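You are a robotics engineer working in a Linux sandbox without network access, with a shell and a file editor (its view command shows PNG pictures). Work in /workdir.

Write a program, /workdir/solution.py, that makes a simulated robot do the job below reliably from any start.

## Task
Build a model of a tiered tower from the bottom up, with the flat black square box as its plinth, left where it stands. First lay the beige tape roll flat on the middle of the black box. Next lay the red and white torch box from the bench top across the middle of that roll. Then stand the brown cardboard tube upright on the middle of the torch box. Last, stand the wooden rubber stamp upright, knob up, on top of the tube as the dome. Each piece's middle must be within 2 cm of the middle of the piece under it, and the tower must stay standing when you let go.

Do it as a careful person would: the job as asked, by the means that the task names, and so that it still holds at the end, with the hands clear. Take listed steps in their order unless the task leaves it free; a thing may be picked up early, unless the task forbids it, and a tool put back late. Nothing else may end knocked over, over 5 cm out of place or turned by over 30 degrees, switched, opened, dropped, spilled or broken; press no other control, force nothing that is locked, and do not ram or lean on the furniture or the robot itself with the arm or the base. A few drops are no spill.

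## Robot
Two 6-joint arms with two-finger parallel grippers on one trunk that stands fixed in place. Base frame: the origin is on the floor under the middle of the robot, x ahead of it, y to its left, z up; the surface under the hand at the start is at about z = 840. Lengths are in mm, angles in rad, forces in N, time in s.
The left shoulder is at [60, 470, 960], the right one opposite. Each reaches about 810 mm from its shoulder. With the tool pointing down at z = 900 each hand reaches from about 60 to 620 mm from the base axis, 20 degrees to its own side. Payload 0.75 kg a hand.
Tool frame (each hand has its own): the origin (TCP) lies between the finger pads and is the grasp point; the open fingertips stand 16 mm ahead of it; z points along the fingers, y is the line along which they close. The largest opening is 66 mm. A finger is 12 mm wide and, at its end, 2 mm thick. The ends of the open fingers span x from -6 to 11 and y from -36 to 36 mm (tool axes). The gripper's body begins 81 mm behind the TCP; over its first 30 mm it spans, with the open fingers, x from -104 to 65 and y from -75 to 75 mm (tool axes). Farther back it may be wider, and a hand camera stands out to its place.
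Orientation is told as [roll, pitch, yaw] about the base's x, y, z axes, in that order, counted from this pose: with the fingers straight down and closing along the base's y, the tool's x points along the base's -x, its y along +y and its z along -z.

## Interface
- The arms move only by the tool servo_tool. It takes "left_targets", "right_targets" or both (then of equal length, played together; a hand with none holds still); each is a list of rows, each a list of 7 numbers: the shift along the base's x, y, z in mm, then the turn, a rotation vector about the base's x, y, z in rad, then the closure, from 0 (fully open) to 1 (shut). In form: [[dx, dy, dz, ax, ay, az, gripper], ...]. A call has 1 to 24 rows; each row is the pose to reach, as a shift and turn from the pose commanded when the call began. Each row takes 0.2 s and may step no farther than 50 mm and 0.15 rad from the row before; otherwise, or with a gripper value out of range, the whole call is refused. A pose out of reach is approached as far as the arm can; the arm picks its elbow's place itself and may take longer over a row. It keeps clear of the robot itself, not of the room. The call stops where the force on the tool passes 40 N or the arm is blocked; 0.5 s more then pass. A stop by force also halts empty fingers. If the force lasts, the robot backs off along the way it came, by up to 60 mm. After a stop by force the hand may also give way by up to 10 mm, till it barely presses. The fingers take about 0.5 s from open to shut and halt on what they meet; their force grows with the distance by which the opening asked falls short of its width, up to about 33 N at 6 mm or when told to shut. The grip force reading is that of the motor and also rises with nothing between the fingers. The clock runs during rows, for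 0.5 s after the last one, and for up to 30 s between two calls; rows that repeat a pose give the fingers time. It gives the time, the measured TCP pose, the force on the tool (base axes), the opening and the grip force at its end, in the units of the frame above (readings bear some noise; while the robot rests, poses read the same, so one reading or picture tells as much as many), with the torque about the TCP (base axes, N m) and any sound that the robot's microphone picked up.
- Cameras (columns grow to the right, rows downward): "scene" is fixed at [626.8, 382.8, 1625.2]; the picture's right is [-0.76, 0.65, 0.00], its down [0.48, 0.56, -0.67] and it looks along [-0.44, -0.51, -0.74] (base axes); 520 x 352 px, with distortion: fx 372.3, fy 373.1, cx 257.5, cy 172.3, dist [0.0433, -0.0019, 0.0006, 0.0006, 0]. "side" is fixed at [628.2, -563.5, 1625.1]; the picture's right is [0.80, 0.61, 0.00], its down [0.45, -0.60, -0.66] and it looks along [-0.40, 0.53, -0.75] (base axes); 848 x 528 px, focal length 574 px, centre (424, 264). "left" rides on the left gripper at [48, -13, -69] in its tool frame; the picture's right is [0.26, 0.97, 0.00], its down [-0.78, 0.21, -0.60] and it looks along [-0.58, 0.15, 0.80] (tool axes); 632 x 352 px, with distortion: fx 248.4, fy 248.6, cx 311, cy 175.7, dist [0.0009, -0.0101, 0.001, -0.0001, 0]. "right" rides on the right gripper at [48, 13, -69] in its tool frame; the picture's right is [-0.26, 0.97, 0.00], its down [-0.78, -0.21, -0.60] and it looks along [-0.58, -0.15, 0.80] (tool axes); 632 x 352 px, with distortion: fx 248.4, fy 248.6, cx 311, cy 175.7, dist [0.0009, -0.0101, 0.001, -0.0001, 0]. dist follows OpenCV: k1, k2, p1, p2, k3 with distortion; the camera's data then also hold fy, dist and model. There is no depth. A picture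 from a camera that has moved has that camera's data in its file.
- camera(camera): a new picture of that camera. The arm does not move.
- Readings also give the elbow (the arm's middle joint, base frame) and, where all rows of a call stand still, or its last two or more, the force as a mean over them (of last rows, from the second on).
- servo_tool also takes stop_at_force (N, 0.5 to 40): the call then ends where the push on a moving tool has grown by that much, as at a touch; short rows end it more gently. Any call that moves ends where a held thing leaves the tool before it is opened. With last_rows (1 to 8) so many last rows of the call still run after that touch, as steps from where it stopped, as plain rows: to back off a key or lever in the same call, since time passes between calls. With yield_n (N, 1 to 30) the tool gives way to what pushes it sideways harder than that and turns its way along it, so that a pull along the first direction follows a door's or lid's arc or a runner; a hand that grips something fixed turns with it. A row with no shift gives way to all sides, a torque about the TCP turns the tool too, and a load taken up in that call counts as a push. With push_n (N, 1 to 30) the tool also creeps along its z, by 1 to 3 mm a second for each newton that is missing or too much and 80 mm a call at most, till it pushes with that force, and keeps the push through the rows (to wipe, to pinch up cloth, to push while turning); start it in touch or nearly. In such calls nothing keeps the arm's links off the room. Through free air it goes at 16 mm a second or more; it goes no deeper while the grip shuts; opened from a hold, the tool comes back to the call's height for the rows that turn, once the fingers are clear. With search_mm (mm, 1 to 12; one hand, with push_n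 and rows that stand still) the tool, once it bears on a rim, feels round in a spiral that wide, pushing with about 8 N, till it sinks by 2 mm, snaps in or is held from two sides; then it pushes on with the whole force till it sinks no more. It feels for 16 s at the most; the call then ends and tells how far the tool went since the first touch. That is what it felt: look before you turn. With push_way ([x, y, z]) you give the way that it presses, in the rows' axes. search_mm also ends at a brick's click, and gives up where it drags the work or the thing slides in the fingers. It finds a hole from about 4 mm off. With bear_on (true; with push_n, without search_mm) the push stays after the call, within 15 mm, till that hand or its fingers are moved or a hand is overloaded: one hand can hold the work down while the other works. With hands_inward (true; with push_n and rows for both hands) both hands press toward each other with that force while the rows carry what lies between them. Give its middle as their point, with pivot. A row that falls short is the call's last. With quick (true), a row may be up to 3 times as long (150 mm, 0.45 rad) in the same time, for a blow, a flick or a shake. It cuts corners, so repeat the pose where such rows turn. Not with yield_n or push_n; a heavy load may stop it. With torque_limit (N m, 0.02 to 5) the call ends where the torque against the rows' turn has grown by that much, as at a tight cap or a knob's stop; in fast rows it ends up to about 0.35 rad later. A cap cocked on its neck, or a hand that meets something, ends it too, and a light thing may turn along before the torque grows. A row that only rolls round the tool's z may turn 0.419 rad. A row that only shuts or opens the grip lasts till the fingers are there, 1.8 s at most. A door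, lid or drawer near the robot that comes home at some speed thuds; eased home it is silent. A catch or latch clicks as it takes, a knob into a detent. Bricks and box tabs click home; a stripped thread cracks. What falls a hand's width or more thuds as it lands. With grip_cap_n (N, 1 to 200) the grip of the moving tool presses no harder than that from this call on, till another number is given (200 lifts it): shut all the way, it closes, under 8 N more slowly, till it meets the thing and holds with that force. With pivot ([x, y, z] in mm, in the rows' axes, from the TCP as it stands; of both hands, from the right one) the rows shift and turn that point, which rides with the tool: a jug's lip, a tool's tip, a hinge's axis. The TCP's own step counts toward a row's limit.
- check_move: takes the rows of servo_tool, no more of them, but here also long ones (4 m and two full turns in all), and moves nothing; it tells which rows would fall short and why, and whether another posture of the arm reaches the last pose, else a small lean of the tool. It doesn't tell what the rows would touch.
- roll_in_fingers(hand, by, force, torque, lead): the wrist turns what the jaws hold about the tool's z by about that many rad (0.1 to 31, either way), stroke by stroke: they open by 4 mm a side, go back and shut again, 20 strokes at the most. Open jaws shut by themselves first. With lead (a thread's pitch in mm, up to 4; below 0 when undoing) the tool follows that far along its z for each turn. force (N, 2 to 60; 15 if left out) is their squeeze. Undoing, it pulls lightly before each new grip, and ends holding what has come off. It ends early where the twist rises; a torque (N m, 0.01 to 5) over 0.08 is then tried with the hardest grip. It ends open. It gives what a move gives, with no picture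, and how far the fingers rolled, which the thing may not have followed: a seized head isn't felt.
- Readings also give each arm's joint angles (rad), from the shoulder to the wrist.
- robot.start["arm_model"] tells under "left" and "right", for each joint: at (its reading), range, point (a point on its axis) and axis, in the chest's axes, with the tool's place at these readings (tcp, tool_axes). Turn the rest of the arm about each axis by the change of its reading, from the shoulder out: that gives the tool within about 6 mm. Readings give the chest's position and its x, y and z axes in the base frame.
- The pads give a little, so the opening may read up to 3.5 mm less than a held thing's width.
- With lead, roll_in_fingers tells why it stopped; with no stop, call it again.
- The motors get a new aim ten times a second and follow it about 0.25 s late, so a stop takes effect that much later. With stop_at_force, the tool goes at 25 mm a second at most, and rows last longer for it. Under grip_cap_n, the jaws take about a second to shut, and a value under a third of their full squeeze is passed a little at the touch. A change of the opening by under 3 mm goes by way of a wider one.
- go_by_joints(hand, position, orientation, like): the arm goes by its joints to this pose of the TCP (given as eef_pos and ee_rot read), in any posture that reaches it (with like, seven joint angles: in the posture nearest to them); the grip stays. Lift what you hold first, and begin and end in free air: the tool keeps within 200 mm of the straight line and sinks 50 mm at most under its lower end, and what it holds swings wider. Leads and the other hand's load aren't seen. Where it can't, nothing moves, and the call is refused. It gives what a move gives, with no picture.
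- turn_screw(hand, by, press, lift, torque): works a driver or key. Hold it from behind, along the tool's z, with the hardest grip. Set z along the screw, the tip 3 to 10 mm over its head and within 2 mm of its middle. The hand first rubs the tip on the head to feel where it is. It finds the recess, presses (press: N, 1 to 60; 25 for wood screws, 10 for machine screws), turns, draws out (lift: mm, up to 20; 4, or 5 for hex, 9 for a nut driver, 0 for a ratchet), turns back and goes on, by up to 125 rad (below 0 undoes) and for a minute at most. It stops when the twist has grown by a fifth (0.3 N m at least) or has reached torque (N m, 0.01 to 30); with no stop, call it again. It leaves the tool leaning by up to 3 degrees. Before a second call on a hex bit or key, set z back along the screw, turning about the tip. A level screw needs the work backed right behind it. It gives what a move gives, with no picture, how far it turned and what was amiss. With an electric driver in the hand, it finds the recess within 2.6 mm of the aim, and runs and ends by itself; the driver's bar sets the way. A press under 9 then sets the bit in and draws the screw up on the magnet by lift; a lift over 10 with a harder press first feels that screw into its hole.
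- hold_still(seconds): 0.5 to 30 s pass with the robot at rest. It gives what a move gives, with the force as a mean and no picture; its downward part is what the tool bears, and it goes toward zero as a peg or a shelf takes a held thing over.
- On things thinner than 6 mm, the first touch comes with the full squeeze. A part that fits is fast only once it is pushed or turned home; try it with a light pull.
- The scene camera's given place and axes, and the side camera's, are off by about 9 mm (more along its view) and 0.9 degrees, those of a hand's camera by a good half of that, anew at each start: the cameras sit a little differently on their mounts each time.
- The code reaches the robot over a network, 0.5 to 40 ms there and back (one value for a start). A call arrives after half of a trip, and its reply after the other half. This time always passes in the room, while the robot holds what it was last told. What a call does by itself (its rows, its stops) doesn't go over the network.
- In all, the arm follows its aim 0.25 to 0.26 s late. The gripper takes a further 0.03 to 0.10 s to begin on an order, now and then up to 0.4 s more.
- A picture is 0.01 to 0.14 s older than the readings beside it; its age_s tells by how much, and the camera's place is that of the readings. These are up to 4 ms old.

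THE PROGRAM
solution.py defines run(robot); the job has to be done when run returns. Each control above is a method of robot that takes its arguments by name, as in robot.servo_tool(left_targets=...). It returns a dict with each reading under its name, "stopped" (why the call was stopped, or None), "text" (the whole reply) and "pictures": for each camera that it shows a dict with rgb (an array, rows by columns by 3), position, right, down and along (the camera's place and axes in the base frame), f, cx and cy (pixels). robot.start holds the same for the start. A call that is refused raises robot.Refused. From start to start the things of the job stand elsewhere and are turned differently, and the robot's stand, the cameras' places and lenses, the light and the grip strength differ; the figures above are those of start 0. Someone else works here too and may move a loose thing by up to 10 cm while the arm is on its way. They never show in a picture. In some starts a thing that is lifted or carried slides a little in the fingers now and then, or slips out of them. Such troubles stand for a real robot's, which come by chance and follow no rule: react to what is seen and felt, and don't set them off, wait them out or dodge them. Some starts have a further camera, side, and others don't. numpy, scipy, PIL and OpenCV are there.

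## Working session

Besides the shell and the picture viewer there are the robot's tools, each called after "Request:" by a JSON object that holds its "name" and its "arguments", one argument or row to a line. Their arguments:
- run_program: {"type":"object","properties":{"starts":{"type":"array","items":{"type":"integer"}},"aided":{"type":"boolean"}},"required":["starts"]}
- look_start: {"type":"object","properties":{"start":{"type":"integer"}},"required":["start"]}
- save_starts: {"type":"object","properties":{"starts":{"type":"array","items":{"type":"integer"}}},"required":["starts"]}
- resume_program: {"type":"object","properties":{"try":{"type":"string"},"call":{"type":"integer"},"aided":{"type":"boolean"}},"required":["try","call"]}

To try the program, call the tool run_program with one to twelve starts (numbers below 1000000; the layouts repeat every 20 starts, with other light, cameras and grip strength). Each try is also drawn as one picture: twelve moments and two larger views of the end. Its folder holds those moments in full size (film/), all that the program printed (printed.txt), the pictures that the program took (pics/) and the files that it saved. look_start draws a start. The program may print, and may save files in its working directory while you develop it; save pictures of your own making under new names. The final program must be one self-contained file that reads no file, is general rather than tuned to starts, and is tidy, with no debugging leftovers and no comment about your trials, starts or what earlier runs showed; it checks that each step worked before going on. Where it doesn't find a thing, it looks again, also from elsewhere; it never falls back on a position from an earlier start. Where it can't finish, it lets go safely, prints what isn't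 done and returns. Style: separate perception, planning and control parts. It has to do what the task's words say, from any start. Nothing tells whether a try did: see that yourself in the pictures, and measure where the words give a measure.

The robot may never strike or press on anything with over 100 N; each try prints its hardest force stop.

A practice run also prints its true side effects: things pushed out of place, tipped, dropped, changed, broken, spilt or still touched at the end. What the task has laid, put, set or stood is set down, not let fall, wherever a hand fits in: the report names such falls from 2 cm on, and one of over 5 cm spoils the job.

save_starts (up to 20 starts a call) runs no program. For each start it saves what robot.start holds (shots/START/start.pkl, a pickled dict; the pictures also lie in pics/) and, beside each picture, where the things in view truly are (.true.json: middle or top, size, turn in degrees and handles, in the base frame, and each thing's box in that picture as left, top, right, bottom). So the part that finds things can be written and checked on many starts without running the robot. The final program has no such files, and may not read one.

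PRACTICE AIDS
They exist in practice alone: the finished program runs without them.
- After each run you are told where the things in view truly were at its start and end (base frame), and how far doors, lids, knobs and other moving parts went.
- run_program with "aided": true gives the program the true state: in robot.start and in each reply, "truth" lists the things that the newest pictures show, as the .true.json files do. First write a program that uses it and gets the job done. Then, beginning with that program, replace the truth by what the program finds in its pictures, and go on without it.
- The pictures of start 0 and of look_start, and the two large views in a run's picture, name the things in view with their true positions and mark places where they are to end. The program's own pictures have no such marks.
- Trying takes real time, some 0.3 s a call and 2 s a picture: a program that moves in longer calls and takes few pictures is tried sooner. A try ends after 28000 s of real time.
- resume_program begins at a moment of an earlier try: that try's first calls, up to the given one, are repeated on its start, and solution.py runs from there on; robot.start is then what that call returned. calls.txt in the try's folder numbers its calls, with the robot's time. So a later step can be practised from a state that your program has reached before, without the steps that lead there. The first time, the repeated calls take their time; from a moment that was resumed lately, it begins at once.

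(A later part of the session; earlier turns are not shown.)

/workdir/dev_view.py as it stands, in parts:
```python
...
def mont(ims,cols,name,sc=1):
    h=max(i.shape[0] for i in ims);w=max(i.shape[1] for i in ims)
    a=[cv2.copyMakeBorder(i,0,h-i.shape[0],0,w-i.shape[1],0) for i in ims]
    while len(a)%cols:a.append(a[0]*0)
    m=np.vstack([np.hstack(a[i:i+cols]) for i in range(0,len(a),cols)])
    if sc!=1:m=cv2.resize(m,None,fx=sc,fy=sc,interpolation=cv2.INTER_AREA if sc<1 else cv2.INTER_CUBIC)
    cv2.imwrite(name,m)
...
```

```bash
cd /workdir && cat src/50_control.py; cat dev_view.py
```

```text
# ======================================================================================
# Control
# ======================================================================================

class Control:
    """Moves the arms to postures and works the fingers.

    Friction lets each joint stand anywhere within some play of its aim. A joint that is to
    turn back has that play taken up first, so that the tool keeps to its way.
    """
    PLAY = np.array([2, 23, 6, 3, 4, 4]) / 1000
    PLAY_TAKEN = 0.85
    NOT_WORTH_A_REVERSAL = np.array([0.7, 1.5, 1.5, 3, 3, 4]) / 1000
    ROWS_A_CALL = 24
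    BRISK, CAREFUL, GENTLE = 30, 12, 3      # mm a row

    def __init__(self, robot, perception):
        self.robot, self.perception = robot, perception
        self.aim = {hand: self.reading(hand).joints for hand in HANDS}
        self.closure = {hand: self._closure(round(self.reading(hand).opening)) for hand in HANDS}

    def reading(self, hand):
        return self.perception.belief.readings[hand]

    def _read(self, reply):
        belief = self.perception.belief
        belief.read({hand: Reading.of(reply, hand, belief.arms[hand]) for hand in HANDS})

    def _send(self, hand, rows, **options):
        targets = {hand + "_targets": np.round(rows, 5).tolist()}
        try:
            reply = self.robot.servo_tool(**targets, **options)
        except self.robot.Refused as refusal:
            raise Trouble(f"a move of the {hand} hand was refused: {refusal}") from None
        self._read(reply)
        if reply["stopped"]:
            self.aim[hand] = self.reading(hand).joints
            raise Stopped(f"the {hand} hand was stopped: {reply['stopped']}")

    def pause(self, seconds=0.5):
        self._read(self.robot.hold_still(seconds=seconds))

    def picture(self, camera):
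        return Picture(camera, self.robot.camera(camera=camera)["pictures"][camera])

    def move(self, hand, postures, pace):
        """Goes through the postures in one smooth stroke."""
        arm, start = self.perception.belief.arms[hand], self.reading(hand).joints
        play = np.clip(self.aim[hand] - start, -self.PLAY, self.PLAY)
        path = np.array([start, *postures])
        held_back = ((abs(path - start).max(0) < self.NOT_WORTH_A_REVERSAL)
                     & ((path[-1] - start) * play <= 0))
        path[:, held_back] = start[held_back]
        path, aims = self._paced(arm, path, pace), [start + play]
        for here, there in itertools.pairwise(path):
            ahead = np.sign(there - here) * self.PLAY
            slack = np.where(ahead != 0, ahead - play, 0)
            play = play + self.PLAY_TAKEN * slack
            if len(aims) == 1 and abs(slack).max() > 0.005:
                aims.append(here + play)
            aims.append(there + play)
        poses = self._in_rows([arm.pose(aim) for aim in aims])
        for first in range(0, len(poses) - 1, self.ROWS_A_CALL):
            self._send(hand, [[*step_between(poses[first], pose), self.closure[hand]]
                              for pose in poses[first + 1:first + 1 + self.ROWS_A_CALL]])
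        arrived, last_way = self.reading(hand).joints, np.sign(path[-1] - path[-2])
        followed = (arrived - start) * last_way > 0.003
        self.aim[hand] = np.where(followed, arrived + last_way * self.PLAY, aims[-1])

    @staticmethod
    def _paced(arm, path, pace):
        """One posture a row, at up to that pace, starting and ending slowly."""
        steps = np.array([step_between(arm.pose(a), arm.pose(b)) for a, b in zip(path, path[1:])])
        lengths = np.maximum(norm(steps[:, :3], axis=1), 300 * abs(np.diff(path, axis=0)).max(1))
        marks = np.r_[0, np.cumsum(lengths + 1e-6)]
        speeds = np.ones(int(marks[-1] / pace) + 2)
        speeds[[0, -1]] = 0.5
        places = marks[-1] * np.r_[0, np.cumsum(speeds)] / speeds.sum()
        return np.transpose([np.interp(places, marks, joint) for joint in path.T])

    @staticmethod
    def _in_rows(poses):
        """The poses, with more put in wherever a step would be too long for a row."""
        rows = poses[:1]
        for start, end in zip(poses, poses[1:]):
            step = step_between(start, end)
            count = int(max(norm(step[:3]) / 48, norm(step[3:]) / 0.14)) + 1
            rows += [nudged(start, step * (i + 1) / count) for i in range(count)]
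        return rows

    @staticmethod
    def _closure(opening):
        return float(np.clip(1 - opening / FULL_OPENING, 0, 1))

    def fingers(self, hand, *openings, **options):
        """Aims the fingers at each of these openings in turn."""
        closures = [self._closure(opening) for opening in openings]
        if closures != [self.closure[hand]]:
            self.closure[hand] = closures[-1]
            self._send(hand, [[0] * 6 + [closure] for closure in closures], **options)


import pickle,cv2,numpy as np,sys
def pics(run):
    L=pickle.load(open(f'runs/{run}/log.pkl','rb')); out=[]; last=L[0][1]
    for n,r in L:
        if 'left_eef_pos' in r: last=r
        for c,p in r['pictures'].items(): out.append((c,p,last,r.get('truth'),n))
    return out
def proj(p,X):
    R=np.array([p['right'],p['down'],p['along']]);Y=(np.asarray(X)-p['position'])@R.T
    z=np.maximum(Y[:,2],1);x=Y[:,0]/z;y=Y[:,1]/z
    return np.c_[p['f']*x+p['cx'],p['f']*y+p['cy']]
def mont(ims,cols,name,sc=1):
    h=max(i.shape[0] for i in ims);w=max(i.shape[1] for i in ims)
    a=[cv2.copyMakeBorder(i,0,h-i.shape[0],0,w-i.shape[1],0) for i in ims]
    while len(a)%cols:a.append(a[0]*0)
    m=np.vstack([np.hstack(a[i:i+cols]) for i in range(0,len(a),cols)])
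    if sc!=1:m=cv2.resize(m,None,fx=sc,fy=sc,interpolation=cv2.INTER_AREA if sc<1 else cv2.INTER_CUBIC)
    cv2.imwrite(name,m)
if __name__=='__main__':
    P=pics(sys.argv[1]);ims=[]
    for i,(c,p,st,tr,n) in enumerate(P):
        if c!=sys.argv[2]:continue
        im=p['rgb'][:,:,::-1].copy()
        for t in tr:
            if t['name']=='flat dark box':
                a=np.radians(t['yaw']);R=np.array([[np.cos(a),-np.sin(a),0],[np.sin(a),np.cos(a),0],[0,0,1]])
                X=(np.array([[1,1,1],[1,-1,1],[-1,-1,1],[-1,1,1]])*t['size']/2)@R.T+t['centre']
                cv2.polylines(im,[proj(p,X).astype(np.int32)],True,(0,255,0),1)
        cv2.putText(im,str(i),(5,20),0,.7,(0,255,255),2);ims.append(im)
    mont(ims[1:],3,'v/a.png',.8)
```

```bash
cd /workdir && python - <<'E'
import cv2
from dev_view import mont
ims=[]
for n in ('082_right','087_right','103_right','126_right','130_right'):
    im=cv2.imread(f'runs/015_start352/pics/{n}.png');cv2.putText(im,n,(5,20),0,.7,(0,255,255),2);ims.append(im)
im=cv2.imread('runs/015_start352/pics/100_scene.png');cv2.putText(im,'100_scene',(5,20),0,.7,(0,255,255),2);ims.insert(2,im)
mont(ims,3,'v/s352.png',.75)
E
```

```text
(no output)
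```

View /workdir/v/s352.png

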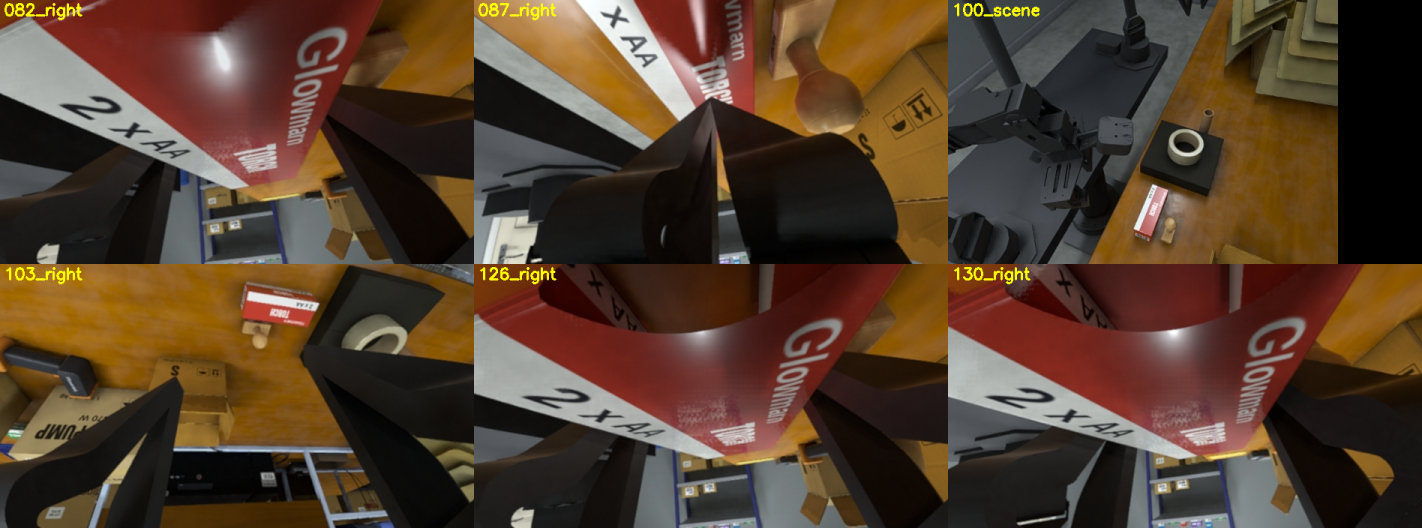

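```bash
cd /workdir && cat src/40_planning.py
```

```text
# ======================================================================================
# Planning
# ======================================================================================

def other_hand(hand):
    return HANDS[1 - HANDS.index(hand)]


def backed(tool, distance):
    """The tool drawn back along its fingers."""
    return shifted(tool, -distance * tool[:3, 2])


def heading_of(tool):
    """Where a tool that closes level leans to."""
    return np.arctan2(-tool[0, 1], tool[1, 1])


@dataclass
class Site:
    """Where a piece is to stand: on another piece, or else on a spot of the bench."""
    support: Piece = None
    spot: np.ndarray = None

    def place(self, belief):
        return self.support.top(belief.pose(self.support)) if self.support else self.spot


@dataclass
class Transfer:
    """A way to move a piece."""
    piece: Piece
    hand: str
    grip: np.ndarray        # the tool in the piece's frame
    upside_down: bool       # the piece's frame is to be turned over first
    pick: np.ndarray        # the tool as it grips
    release: np.ndarray     # the tool as it lets go


class Obstacles:
    """What a hand has to keep clear of: the bench, some pieces and the other arm.

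    The bench is taken to be cleared only as far as the pieces first stood. Beyond may be anything.
    """
    ARM_MARGIN = 25
    CLUTTER_TOP = BENCH_Z + 220

    def __init__(self, belief, hand, pieces, cleared, other_postures=None):
        self.belief, self.hand, self.cleared = belief, hand, cleared
        self.things = np.vstack([np.zeros((0, 3))] + [apply(belief.pose(piece), piece.skin)
                                                      for piece in pieces])
        other = other_hand(hand)
        if other_postures is None:
            other_postures = [belief.readings[other].joints]
        self.arm = np.vstack([np.zeros((0, 3))] + [
            apply(pose, part.skin) for joints in other_postures
            for part, pose in self._parts(other, joints, FULL_OPENING)])

    def _parts(self, hand, joints, opening):
        tool = self.belief.tool(hand, joints=joints)
        return [(CAMERA_HOUSING, tool), (LINK, self.belief.arms[hand].links(joints)[1]),
                *[(part, tool @ place) for part, place in hand_parts(opening)]]

    def trespass(self, joints, opening):
        """How far the hand reaches beyond the cleared part of the bench; below 0 if it doesn't."""
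        points = np.vstack([apply(pose, part.vertices)
                            for part, pose in self._parts(self.hand, joints, opening)])
        return np.minimum(points[:, 0] - self.cleared, self.CLUTTER_TOP - points[:, 2]).max()

    def clearance(self, joints, opening, load=None, grip=None):
        """The room left round the hand, the forearm and a piece held in that grip."""
        parts = self._parts(self.hand, joints, opening)
        tool = parts[0][1]
        room = min(apply(pose, part.vertices)[:, 2].min() for part, pose in parts) - BENCH_Z
        if load:
            carried = tool @ inv(grip)
            room = min(room, apply(carried, load.skin)[:, 2].min() - BENCH_Z)
        for points, margin in ((self.things, 0), (self.arm, self.ARM_MARGIN)):
            for part, pose in parts:
                local = apply(inv(pose), points)
                room = min(room, part.distance(local).min(initial=np.inf) - margin)
            if load:
                room = min(room, load.distance(carried, points).min(initial=np.inf) - margin)
        return room


class Planner:
    """Chooses grips, viewpoints and routes from the current belief."""
    APPROACH = 80           # mm that the tool comes and goes along its fingers
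    SHALLOWER = 4           # mm by which a lying piece is gripped, to keep off the bench
    HOVER = 45              # mm over its place at which a piece is first lined up
    ROUTE_ROOMS = (40, 15)  # mm wanted from what is known, and from the uncleared bench
    LOW, HIGH = 990, 1050   # least height of a hand that looks; HIGH clears any unseen piece

    def __init__(self, perception):
        self.perception = perception
        self.failures = []      # transfers that went wrong

    @property
    def belief(self):
        return self.perception.belief

    def obstacles(self, hand, but=(), other_postures=None):
        pieces = [piece for piece in self.belief.pieces()
                  if piece not in but and self.belief.holder.get(piece) != hand]
        cleared = max((home[0] + 10 for home in self.perception.homes.values()),
                      default=np.mean(Perception.BENCH_AREA[0]))
        return Obstacles(self.belief, hand, pieces, cleared, other_postures)

    def joints(self, hand, tool):
        joints = self.belief.joints_for(hand, tool)
        if joints is None:
            raise Trouble(f"the {hand} hand cannot reach {tool[:3, 3].round()}")
        return joints

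    def _strain(self, hand, *tools):
        """How awkward the worst of these poses is: near full stretch or a straight wrist."""
        arm, worst = self.belief.arms[hand], 0.0
        for tool in tools:
            joints, slack = self.belief.joints_for(hand, tool), arm.slack(tool)
            if joints is None or slack < 10 or joints[arm.WRIST_BEND] < 0.2:
                return np.inf
            worst = max(worst, (max(0, 50 - slack) / 16) ** 2
                        + (max(0, 0.5 - joints[arm.WRIST_BEND]) / 0.2) ** 2
                        + (joints[3] / 1.6) ** 2 + (joints[5] / 2.0) ** 2)
        return worst

    def _strain_about(self, hand, tool):
        """The strain where a piece is gripped or let go, above that pose and behind it."""
        return self._strain(hand, tool, shifted(tool, UP * self.HOVER), backed(tool, self.APPROACH))

    def _crowding(self, obstacles, opening, tools, *load, least=5, ample=30):
        """The cost of having little room at these poses, or of reaching into the clutter."""
        postures = [self.joints(obstacles.hand, tool) for tool in tools]
        room = min(obstacles.clearance(joints, opening, *load) for joints in postures)
        if room < least:
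            return np.inf
        return (4 * (max(0, ample - room) / (ample - least)) ** 2
                + max(0, *[obstacles.trespass(joints, opening) for joints in postures]) / 5)

    @staticmethod
    def _cheapest(options, extra_cost):
        """The (cost, option) that is least once the dearer to reckon extra cost is added."""
        best = np.inf, None
        for cost, option in sorted(options, key=lambda entry: entry[0]):
            if cost >= best[0]:
                break
            cost += extra_cost(option)
            if cost < best[0]:
                best = cost, option
        return best

    # ---- grips

    def transfer(self, piece, place):
        """The best way to stand the piece with its foot at that place, or None."""
        hold, pose = piece.hold, self.belief.pose(piece)
        ends, toppled = {False: pose}, lean_of(pose) > 1
        if piece.reversible and toppled:
            ends[True] = piece.upside_down(pose)
        around = {hand: self.obstacles(hand, [piece], []) for hand in HANDS}

        def grip(contact, tilt):
            pads = frame(facing(0, tilt), contact) @ frame(position=-PAD)
            return backed(pads, self.SHALLOWER * toppled)

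        @functools.cache
        def placing(hand, *way):
            if not self._fits(hand, piece, grip(*way)):
                return np.inf, None
            return self._release(piece, grip(*way), place, around[hand])

        def further_cost(option):
            hand, way, tool, _ = option
            cost = placing(hand, *way)[0]
            if cost == np.inf:
                return cost
            tools = [backed(tool, back) for back in (0, self.APPROACH / 2, self.APPROACH)]
            return (cost + self._crowding(around[hand], hold.opening, tools, least=2)
                    + self._ill_luck(piece, hand, tool))

        options = []
        for contact, tilt, upside_down, step in itertools.product(
                hold.contacts, np.radians(range(-110, 111, 5)), ends, range(hold.headings)):
            spin = frame(turn(UP * 2 * np.pi * step / hold.headings))
            tool = ends[upside_down] @ spin @ grip(contact, tilt)
            if abs(tool[2, 1]) < 0.2 and tool[2, 2] < -0.15:
                options += [(hold.cost(contact, tilt) + self._pick_cost(hand, tool),
                             (hand, (contact, tilt), tool, upside_down)) for hand in HANDS]
        _, best = self._cheapest(options, further_cost)
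        if best is None:
            return None
        hand, way, tool, upside_down = best
        return Transfer(piece, hand, inv(ends[upside_down]) @ tool, upside_down,
                        tool, placing(hand, *way)[1])

    def _ill_luck(self, piece, hand, tool):
        """The cost of a grip like one that has gone wrong more than once."""
        alike = sum(plan.piece is piece and plan.hand == hand
                    and norm(step_between(plan.pick, tool)[3:]) < 0.15 for plan in self.failures)
        return 8 * max(0, alike - 1)

    def _pick_cost(self, hand, tool):
        """A hand that comes straight from its shoulder keeps off whatever lies beyond the piece."""
        outward = self.belief.arms[hand].heading(tool[:3, 3])
        astray = norm(tool[:2, 2]) - tool[:2, 2] @ [np.cos(outward), np.sin(outward)]
        return self._strain_about(hand, tool) + 6 * astray

    def _fits(self, hand, piece, grip):
        """Whether the open hand comes to the grip without touching the piece, and still sees it."""
        parts = [*hand_parts(piece.hold.opening), (CAMERA_HOUSING, np.eye(4))]
        before_lens = apply(grip @ self.belief.values["camera", hand], [UP * Picture.NEAREST])
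        return piece.distance(np.eye(4), before_lens).min() > 3 and all(
            part.distance(apply(inv(backed(grip, back) @ place), piece.skin)).min() > 3
            for part, place in parts for back in (0, 15, 30))

    def _release(self, piece, grip, place, obstacles):
        """The (cost, tool pose) at which a piece in that grip is best stood at the place."""
        hand, options = obstacles.hand, []
        outward = self.belief.arms[hand].heading(place) - heading_of(grip)
        for swing in np.radians(range(-180, 180, 12)):
            tool = frame(turn(UP * (outward + swing)), place) @ grip
            options.append((self._strain_about(hand, tool), tool))
        opening = piece.hold.opening
        return self._cheapest(options, lambda tool: (
            self._crowding(obstacles, opening, [tool, backed(tool, self.APPROACH / 2)])
            + self._crowding(obstacles, opening, [shifted(tool, UP * 20)], piece, grip, ample=15)))

    def release(self, piece, place):
        """The tool pose that stands a held piece at the place, as it now lies in the fingers."""
        hand = self.belief.holder[piece]
        _, tool = self._release(piece, inv(self.belief.values[piece]), place, self.obstacles(hand))
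        if tool is None:
            raise Trouble(f"the {piece.name} cannot be set down in this grip")
        return tool

    def upright(self, piece, place):
        """The nearest tool pose at which a held piece is upright with its foot at the place."""
        return levelled(self.belief.pose(piece), place) @ inv(self.belief.values[piece])

    def in_the_way(self, piece, site):
        """The highest of the later pieces that lies on this one or where it is to go, or None."""
        belief, place = self.belief, site.place(self.belief)
        reach = norm(piece.skin[:, :2], axis=1).max() + 15

        def hinders(other):
            points = apply(belief.pose(other), other.skin)
            return any(((norm(points[:, :2] - over[:2], axis=1) < reach)
                        & (points[:, 2] > over[2] + 4)).any() and points[:, 2].min() > BENCH_Z + 15
                       for over in (place, belief.middle(piece)))

        return max(filter(hinders, TOWER[TOWER.index(piece) + 1:]), default=None,
                   key=lambda other: belief.middle(other)[2])

    def neighbours(self, piece):
        """The later pieces that may keep the hand from this one, the nearest first."""
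        points = apply(self.belief.pose(piece), piece.skin)
        gaps = {other: other.distance(self.belief.pose(other), points).min()
                for other in TOWER[TOWER.index(piece) + 1:]}
        return sorted((other for other in gaps if gaps[other] < self.APPROACH), key=gaps.get)

    def free_spots(self, piece):
        """Spots of the bench with room for the piece, where pieces have stood or close by."""
        belief, here = self.belief, self.belief.middle(piece)
        reach = norm(piece.skin[:, :2], axis=1).max() + 25
        others = self.obstacles(HANDS[0], [piece]).things[:, :2]
        homes = sorted(self.perception.homes.values(), key=lambda home: norm(home - here))
        spots = [home + shift for shift in [np.zeros(3), *circle(45, 0, 4)] for home in homes]
        return [spot for spot in spots if norm(others - spot[:2], axis=1).min() > reach
                and (lean_of(belief.pose(piece)) > 1 or norm((spot - here)[:2]) > 40)]

    # ---- viewpoints

    def rest(self, hand):
        """A pose high on the hand's own side."""
        shoulder = self.belief.arms[hand].shoulder
        heading = -np.sign(shoulder[1]) * 0.45
        return frame(facing(heading, 0.25),
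                     shoulder + [300 * np.cos(heading), 300 * np.sin(heading), 220])

    def viewpoint(self, hand, target, distance, elevation, lowest, other_postures=None):
        """The (cost, tool pose) from which the hand's camera has the target in its middle."""
        mount = self.belief.values["camera", hand]
        obstacles = self.obstacles(hand, other_postures=other_postures)
        outward, options = self.belief.arms[hand].heading(target), []
        for swing, rise, stretch in itertools.product(np.radians(range(-45, 46, 15)),
                                                      np.radians(range(-10, 41, 10)),
                                                      (0.85, 1, 1.2, 1.45, 1.8)):
            tilt = np.pi / 2 - np.arccos(mount[2, 2]) - elevation - rise
            rotation = facing(outward + swing, tilt)
            tool = frame(rotation, target - rotation @ apply(mount, UP * distance * stretch))
            if tool[2, 3] >= lowest:
                options.append((self._strain(hand, tool) + (swing / 0.5) ** 2 + (rise / 0.25) ** 2
                                + (np.log(stretch) / 0.2) ** 2, tool))
        return self._cheapest(options, lambda tool: self._crowding(
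            obstacles, FULL_OPENING, [tool], least=25, ample=60))

    def viewpoints(self, target, distance, elevation):
        """A (hand, tool pose) for each free hand that can look at the target, the best first."""
        lowest = self.LOW if self.belief.known >= set(TOWER) else self.HIGH
        views = [(*self.viewpoint(hand, target, distance, elevation, lowest), hand)
                 for hand in HANDS if not self.belief.load(hand)]
        return [(hand, tool) for _, tool, hand in sorted(views, key=lambda view: view[0])
                if tool is not None]

    def search_targets(self, last_place):
        """Points of the bench to look at for a lost piece, the likeliest first."""
        targets = list(corners((380, 600), (-450, -150, 150, 450), [BENCH_Z]))
        if last_place is None:
            return targets
        below = np.r_[last_place[:2], BENCH_Z + 30]
        return [below, *sorted(targets, key=lambda target: norm(target - below))]

    def lookout(self, hand, tools, place):
        """A pose from which the other hand sees the place while this one goes through the poses."""
        postures = [self.belief.joints_for(hand, shifted(tool, UP * rise))
                    for tool in tools for rise in (0, 100)]
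        postures = [joints for joints in postures if joints is not None]
        postures += [np.mean(postures, axis=0), self.belief.readings[hand].joints]
        _, tool = self.viewpoint(other_hand(hand), place, 250, 0.45, self.LOW, postures)
        return self.rest(other_hand(hand)) if tool is None else tool

    # ---- routes

    def line(self, hand, tool):
        """Postures along the straight way to a pose."""
        start = self.belief.tool(hand)
        step = step_between(start, tool)
        count = int(norm(step[:3]) / 15) + 1
        return [self.joints(hand, nudged(start, step * (i + 1) / count)) for i in range(count)]

    def way_out(self, hand):
        """Poses that take a hand back along its fingers and up, if it is among the pieces."""
        tool, reading = self.belief.tool(hand), self.belief.readings[hand]
        room = self.obstacles(hand, other_postures=[]).clearance(reading.joints, reading.opening)
        way = []
        if tool[2, 3] < self.LOW - 15 or room < 25:
            way.append(tool := backed(tool, self.APPROACH))
        if way and tool[2, 3] < self.HIGH:
            way.append(shifted(tool, UP * (self.HIGH - tool[2, 3])))
        return [tool for tool in way if self.belief.joints_for(hand, tool) is not None]

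    def route(self, hand, tool):
        """The postures to pass through on a clear way to a pose, or None if there is none."""
        belief, obstacles = self.belief, self.obstacles(hand)
        piece, opening = belief.load(hand), belief.readings[hand].opening
        load = (piece, inv(belief.values[piece])) if piece else ()
        start, end = belief.readings[hand].joints, self.joints(hand, tool)

        def rooms(joints):
            return np.array([obstacles.clearance(joints, opening, *load),
                             -obstacles.trespass(joints, opening)])

        ends = [(belief.tool(hand, joints=joints)[:3, 3], rooms(joints)) for joints in (start, end)]

        @functools.cache
        def risk(first, last):
            """The cost of a leg that has less room than is wanted; less is wanted near the ends."""
            worst, count = 0.0, int(abs(np.subtract(last, first)).max() / 0.04) + 3
            for joints in np.linspace(first, last, count)[1:]:
                here = belief.tool(hand, joints=joints)[:3, 3]
                wanted = np.min([self.ROUTE_ROOMS, *[room - 4 + 0.25 * norm(here - point)
                                                     for point, room in ends]], axis=0)
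                short, beyond = np.maximum(wanted - rooms(joints), 0)
                if short > 0.6 * max(wanted[0], 8):
                    return np.inf
                worst = max(worst, 20 * short / max(wanted[0], 8) + beyond / 5)
            return worst

        options = []
        for first, middle, last in itertools.product(self._aloft(hand, belief.tool(hand)),
                                                     ([], [self.joints(hand, self.rest(hand))]),
                                                     self._aloft(hand, tool)):
            postures = np.array([start, *first, *middle, *last, end])
            length = norm(np.diff(postures, axis=0) * [1, 1, 1, 0.3, 0.3, 0.2], axis=1).sum()
            options.append((length + 0.1 * len(postures), postures))
        _, postures = self._cheapest(options, lambda way: max(
            risk(tuple(first), tuple(last)) for first, last in itertools.pairwise(way)))
        return None if postures is None else list(postures[1:])

    def _aloft(self, hand, tool):
        """Ways to go higher than a pose: none, and postures above it and nearer to the shoulder."""
        inward = unit((self.belief.arms[hand].shoulder - tool[:3, 3]) * [1, 1, 0])
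        postures = [self.belief.joints_for(hand, shifted(tool, rise * (UP + draw * inward)))
                    for rise, draw in ((50, 0), (110, 0), (70, 1), (170, 0.4), (260, 0.4))]
        return [[]] + [[joints] for joints in postures if joints is not None]
```

```bash
cd /workdir && cat src/20_models.py
```

```text
# ======================================================================================
# Models of the pieces and of the robot
# ======================================================================================

@dataclass
class Hold:
    """Where the fingers take a piece, in its frame."""
    contacts: dict         # points for the middle of the pads, each with its cost
    width: float           # of the piece there
    opening: float         # of the fingers as they come and go
    tilt: float            # of the tool, as it suits the piece best
    headings: int          # of the tool, so many in a full turn
    force: float           # N of squeeze that hold it without crushing it
    slide: float           # that it may slide in the fingers and still be safe to carry

    def cost(self, contact, tilt):
        return self.contacts[contact] + ((abs(tilt) - self.tilt) / 0.3) ** 2 + 6 * (tilt < 0)


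@dataclass(eq=False)
class Piece:
    """A piece of the tower. Its frame is at the middle of its foot, with z up."""
    name: str
    solids: list
    height: float
    body: np.ndarray       # points inside it
    colours: list          # ranges of (hue, paleness, lightness), see Picture.likeness
    symmetry: int          # it looks the same so many times in a turn about z; 0 if round
    hold: Hold = None
    toppled: tuple = ()    # its poses on a surface at z = 0 when it has fallen over
    reversible: bool = True     # it may be used upside down

    def distance(self, pose, points):
        local = apply(inv(pose), points)
        return np.min([solid.distance(local) for solid in self.solids], axis=0)

    def middle(self, pose):
        return apply(pose, UP * self.height / 2)

    def top(self, pose):
        return apply(pose, UP * self.height)

    def upside_down(self, pose):
        return pose @ frame(turn([0, np.pi, 0]), UP * self.height)

    def skin(self):
        return skin(lambda points: self.distance(np.eye(4), points),
                    (-112, -112, 0), (112, 112, self.height), 7)

    def hull(self):
        return Convex(self.skin)


def lying(axis, angle, foot_height, length):
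    rotation = turn(np.array(axis) * angle)
    return frame(rotation, UP * foot_height - rotation[:, 2] * [1, 1, 0] * length / 2)


PLINTH = Piece(
    "black box", [Block(199, 219, 0, 49.5)], height=50, symmetry=2,
    body=corners(np.linspace(-88, 88, 5), np.linspace(-98, 98, 5), [46]),
    colours=[((0.18, 0.6), (0.5, 1.05), (-4, -0.3))])
ROLL = Piece(
    "tape roll", [Ring(52.5, 38, 47.5)], height=48, symmetry=0,
    body=np.vstack([circle(45, 45, 16), circle(45, 20, 8)]),
    colours=[((0.18, 0.55), (0.58, 1.0), (-0.45, 1.2))],
    hold=Hold({(0, side, z): cost for side in (-45, 45) for z, cost in ((27, 0), (32, 1), (36, 4))},
              width=15, opening=46, tilt=0.4, headings=24, force=24, slide=11),
    toppled=(lying((0, 1, 0), np.pi / 2, 52.5, 48),))
TORCH = Piece(
    "torch box", [Block(140, 50, 0, 50)], height=50, symmetry=2,
    body=corners(np.linspace(-60, 60, 5), (-17, 0, 17), (18, 44)),
    colours=[((-3, -0.25), (0.05, 0.85), (-2.2, 0.3)),      # red
             ((-0.3, 0.08), (0.66, 0.9), (0.1, 0.9)),       # red in the glare of a lamp
             ((0.15, 0.6), (0.85, 1.2), (0.6, 1.6))],       # white
    hold=Hold({(0, 0, 25): 0, (0, 0, 33): 3, (-12, 0, 28): 2.5, (12, 0, 28): 2.5,
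               (-30, 0, 28): 8, (30, 0, 28): 8},
              width=50, opening=66, tilt=0.45, headings=2, force=18, slide=16),
    toppled=(lying((0, 1, 0), np.pi / 2, 70, 50),))
TUBE = Piece(
    "cardboard tube", [Ring(16.5, 13.1, 104)], height=104, symmetry=0,
    body=np.vstack([circle(10, z, 4) for z in np.linspace(10, 96, 6)]),
    colours=[((-0.15, 0.24), (0.4, 0.75), (-1.1, 0.5))],
    hold=Hold({(0, 0, 62): 0, (0, 0, 78): 4},
              width=33, opening=58, tilt=0.7, headings=24, force=12, slide=22),
    toppled=(lying((0, 1, 0), np.pi / 2, 16.5, 104),))
STAMP = Piece(
    "rubber stamp",
    [Block(61, 30.5, 2.3, 15.1),
     Lathe([(15.5, 8.2), (28, 7.1), (37, 7.1), (45, 9.7), (53, 14.5), (61, 15.8), (70, 14.6),
            (77.5, 7.3), (78, 0)])], height=78, symmetry=2,
    body=np.vstack([corners((-24, -8, 8, 24), (-9, 9), [12]), circle(9, 56, 5), circle(9, 68, 5),
                    corners([0], [0], (26, 38, 48))]),
    colours=[((-0.02, 0.32), (0.42, 0.75), (-0.5, 0.9))],
    hold=Hold({(0, 0, 60): 0},
              width=32, opening=56, tilt=0.8, headings=24, force=16, slide=10),
    toppled=(lying((1, 0, 0), np.pi / 2, 15.8, 78), lying((0, 1, 0), 1.89, 34, 78)),
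    reversible=False)
TOWER = (PLINTH, ROLL, TORCH, TUBE, STAMP)

FULL_OPENING = 66.0
PAD = np.array([3.0, 0.0, 3.0])      # the middle of the pads in the tool frame
# One finger in the tool's axes, with y counted outward from its inner face.
FINGER_EDGES = (((9.5, 0, 14.7), (0, -0.3, 14.1)),
                ((-1, 0, 11.3), (-13, 3.3, -22)),
                ((10, 2.8, 12.3), (15.9, 14.8, -16.5)))
FINGER_PARTS = (np.vstack([corners((-0.5, 10), (0, 2.3), [15]),
                           corners((-15, 18.5), (2, 19), [-27])]),
                np.vstack([corners((-14, 18), (2, 19), [-22]),
                           corners((-22, 31), (2, 40), (-38, -81))]))
FINGERS = {side: [Convex(part * [1, side, 1]) for part in FINGER_PARTS] for side in (-1, 1)}
HAND_BODY = (Convex(corners((-30, 40), (-75, 75), (-111, -81))),
             Convex(corners((-104, -30), (-32, 32), (-135, -81))),
             Convex(corners((-38, 38), (-36, 36), (-225, -111))))
CAMERA_HOUSING = Convex(corners((42, 66), (-30, 30), (-111, -66)))
LINK = Convex(corners((-35, 35), (-35, 35), (-20, 320)))


def hand_parts(opening):
    """The hand's convex parts, each with its pose in the tool frame."""
    fingers = [(part, frame(position=(0, side * opening / 2, 0)))
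               for side in (-1, 1) for part in FINGERS[side]]
    return fingers + [(part, np.eye(4)) for part in HAND_BODY]


class Kinematics:
    """Poses from joint angles and back, for an arm whose last three axes meet in a point."""
    JOINTS = [0, 1, 3, 4, 5, 6]
    WRIST_BEND = 4

    def __init__(self, model, chest):
        pick = self.JOINTS
        self.axes = unit(np.array(model["axis"])[pick]) @ chest[:3, :3].T
        self.points = apply(chest, np.array(model["point"])[pick])
        self.limits = np.array(model["range"])[pick]
        self.tool = chest @ frame_of_axes(model["tool_axes"], model["tcp"])
        self.zero = np.array(model["at"])[pick]
        straight = self.zero * [1, 1, 1, 0, 0, 0]
        self.tool, self.axes, self.points = self.chain(straight)
        self.zero = straight
        self.shoulder, self.elbow, self.wrist = self.points[[1, 2, 4]]
        self.wrist_in_tool = apply(inv(self.tool), self.wrist)
        self.upper_arm = norm(self.elbow - self.shoulder)
        self.forearm = norm(self.wrist - self.elbow)

    def chain(self, joints):
        """The tool's pose, and every joint's axis and a point on it."""
        motion, axes, points = np.eye(4), [], []
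        for axis, point, angle in zip(self.axes, self.points, joints - self.zero):
            axes.append(motion[:3, :3] @ axis)
            points.append(apply(motion, point))
            rotation = turn(axis * angle)
            motion = motion @ frame(rotation, point - rotation @ point)
        return motion @ self.tool, np.array(axes), np.array(points)

    def pose(self, joints):
        return self.chain(joints)[0]

    def heading(self, point):
        return np.arctan2(point[1] - self.shoulder[1], point[0] - self.shoulder[0])

    def slack(self, pose):
        """How much farther the wrist could stretch at this pose."""
        stretch = norm(apply(pose, self.wrist_in_tool) - self.shoulder)
        return self.upper_arm + self.forearm - stretch

    def joints(self, pose):
        """The posture with the elbow up and the wrist bent forward, or None."""
        def angle_about(axis, start, end):
            start, end = start - axis * (axis @ start), end - axis * (axis @ end)
            return np.arctan2(np.linalg.det([axis, start, end]), start @ end)

        if self.slack(pose) < 1:
            return None
        a, b = self.upper_arm, self.forearm
        goal = apply(pose, self.wrist_in_tool) - self.shoulder
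        upper, lower = self.elbow - self.shoulder, self.wrist - self.elbow
        swing = angle_about(self.axes[0], upper + lower, goal)
        bent = angle_about(self.axes[2], upper, lower)
        bend = np.arccos(np.clip((goal @ goal - a * a - b * b) / (2 * a * b), -1, 1))
        elbow = np.sign(bent) * bend - bent
        swung, folded = turn(self.axes[0] * swing), turn(self.axes[2] * elbow)
        lift = angle_about(self.axes[1], upper + folded @ lower, swung.T @ goal)
        rest = (swung @ turn(self.axes[1] * lift) @ folded).T @ pose[:3, :3] @ self.tool[:3, :3].T
        roll_axis, bend_axis, spin_axis = self.axes[3:]
        pointing = rest @ spin_axis
        wrist = np.arccos(np.clip(pointing @ spin_axis, -1, 1))
        roll = angle_about(roll_axis, turn(bend_axis * wrist) @ spin_axis, pointing)
        rest = (turn(roll_axis * roll) @ turn(bend_axis * wrist)).T @ rest
        spin = angle_about(spin_axis, bend_axis, rest @ bend_axis)
        joints = self.zero + [swing, lift, elbow, roll, wrist, spin]
        if (joints < self.limits[:, 0] + 0.08).any() or (joints > self.limits[:, 1] - 0.08).any():
            return None
        return joints

    def links(self, joints):
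        """The poses of the upper arm and of the forearm, with z along them."""
        _, axes, points = self.chain(joints)
        poses = []
        for start, end in (points[[1, 2]], points[[2, 4]]):
            along = unit(end - start)
            poses.append(frame_of_axes([np.cross(axes[1], along), axes[1], along], start))
        return poses


@dataclass
class Reading:
    """What the motors of one arm tell."""
    joints: np.ndarray
    opening: float

    @classmethod
    def of(cls, reply, hand, arm):
        """The tool's pose is told more finely than the joints, so these are worked out from it."""
        rotation = Rotation.from_euler("xyz", reply[hand + "_ee_rot"]).as_matrix() @ facing(0, 0)
        told = np.array(reply[hand + "_joint angles"])[arm.JOINTS]
        joints = arm.joints(frame(rotation, reply[hand + "_eef_pos"]))
        agree = joints is not None and abs(joints - told).max() < 0.05
        return cls(joints if agree else told, reply[hand + "_opening"])
```

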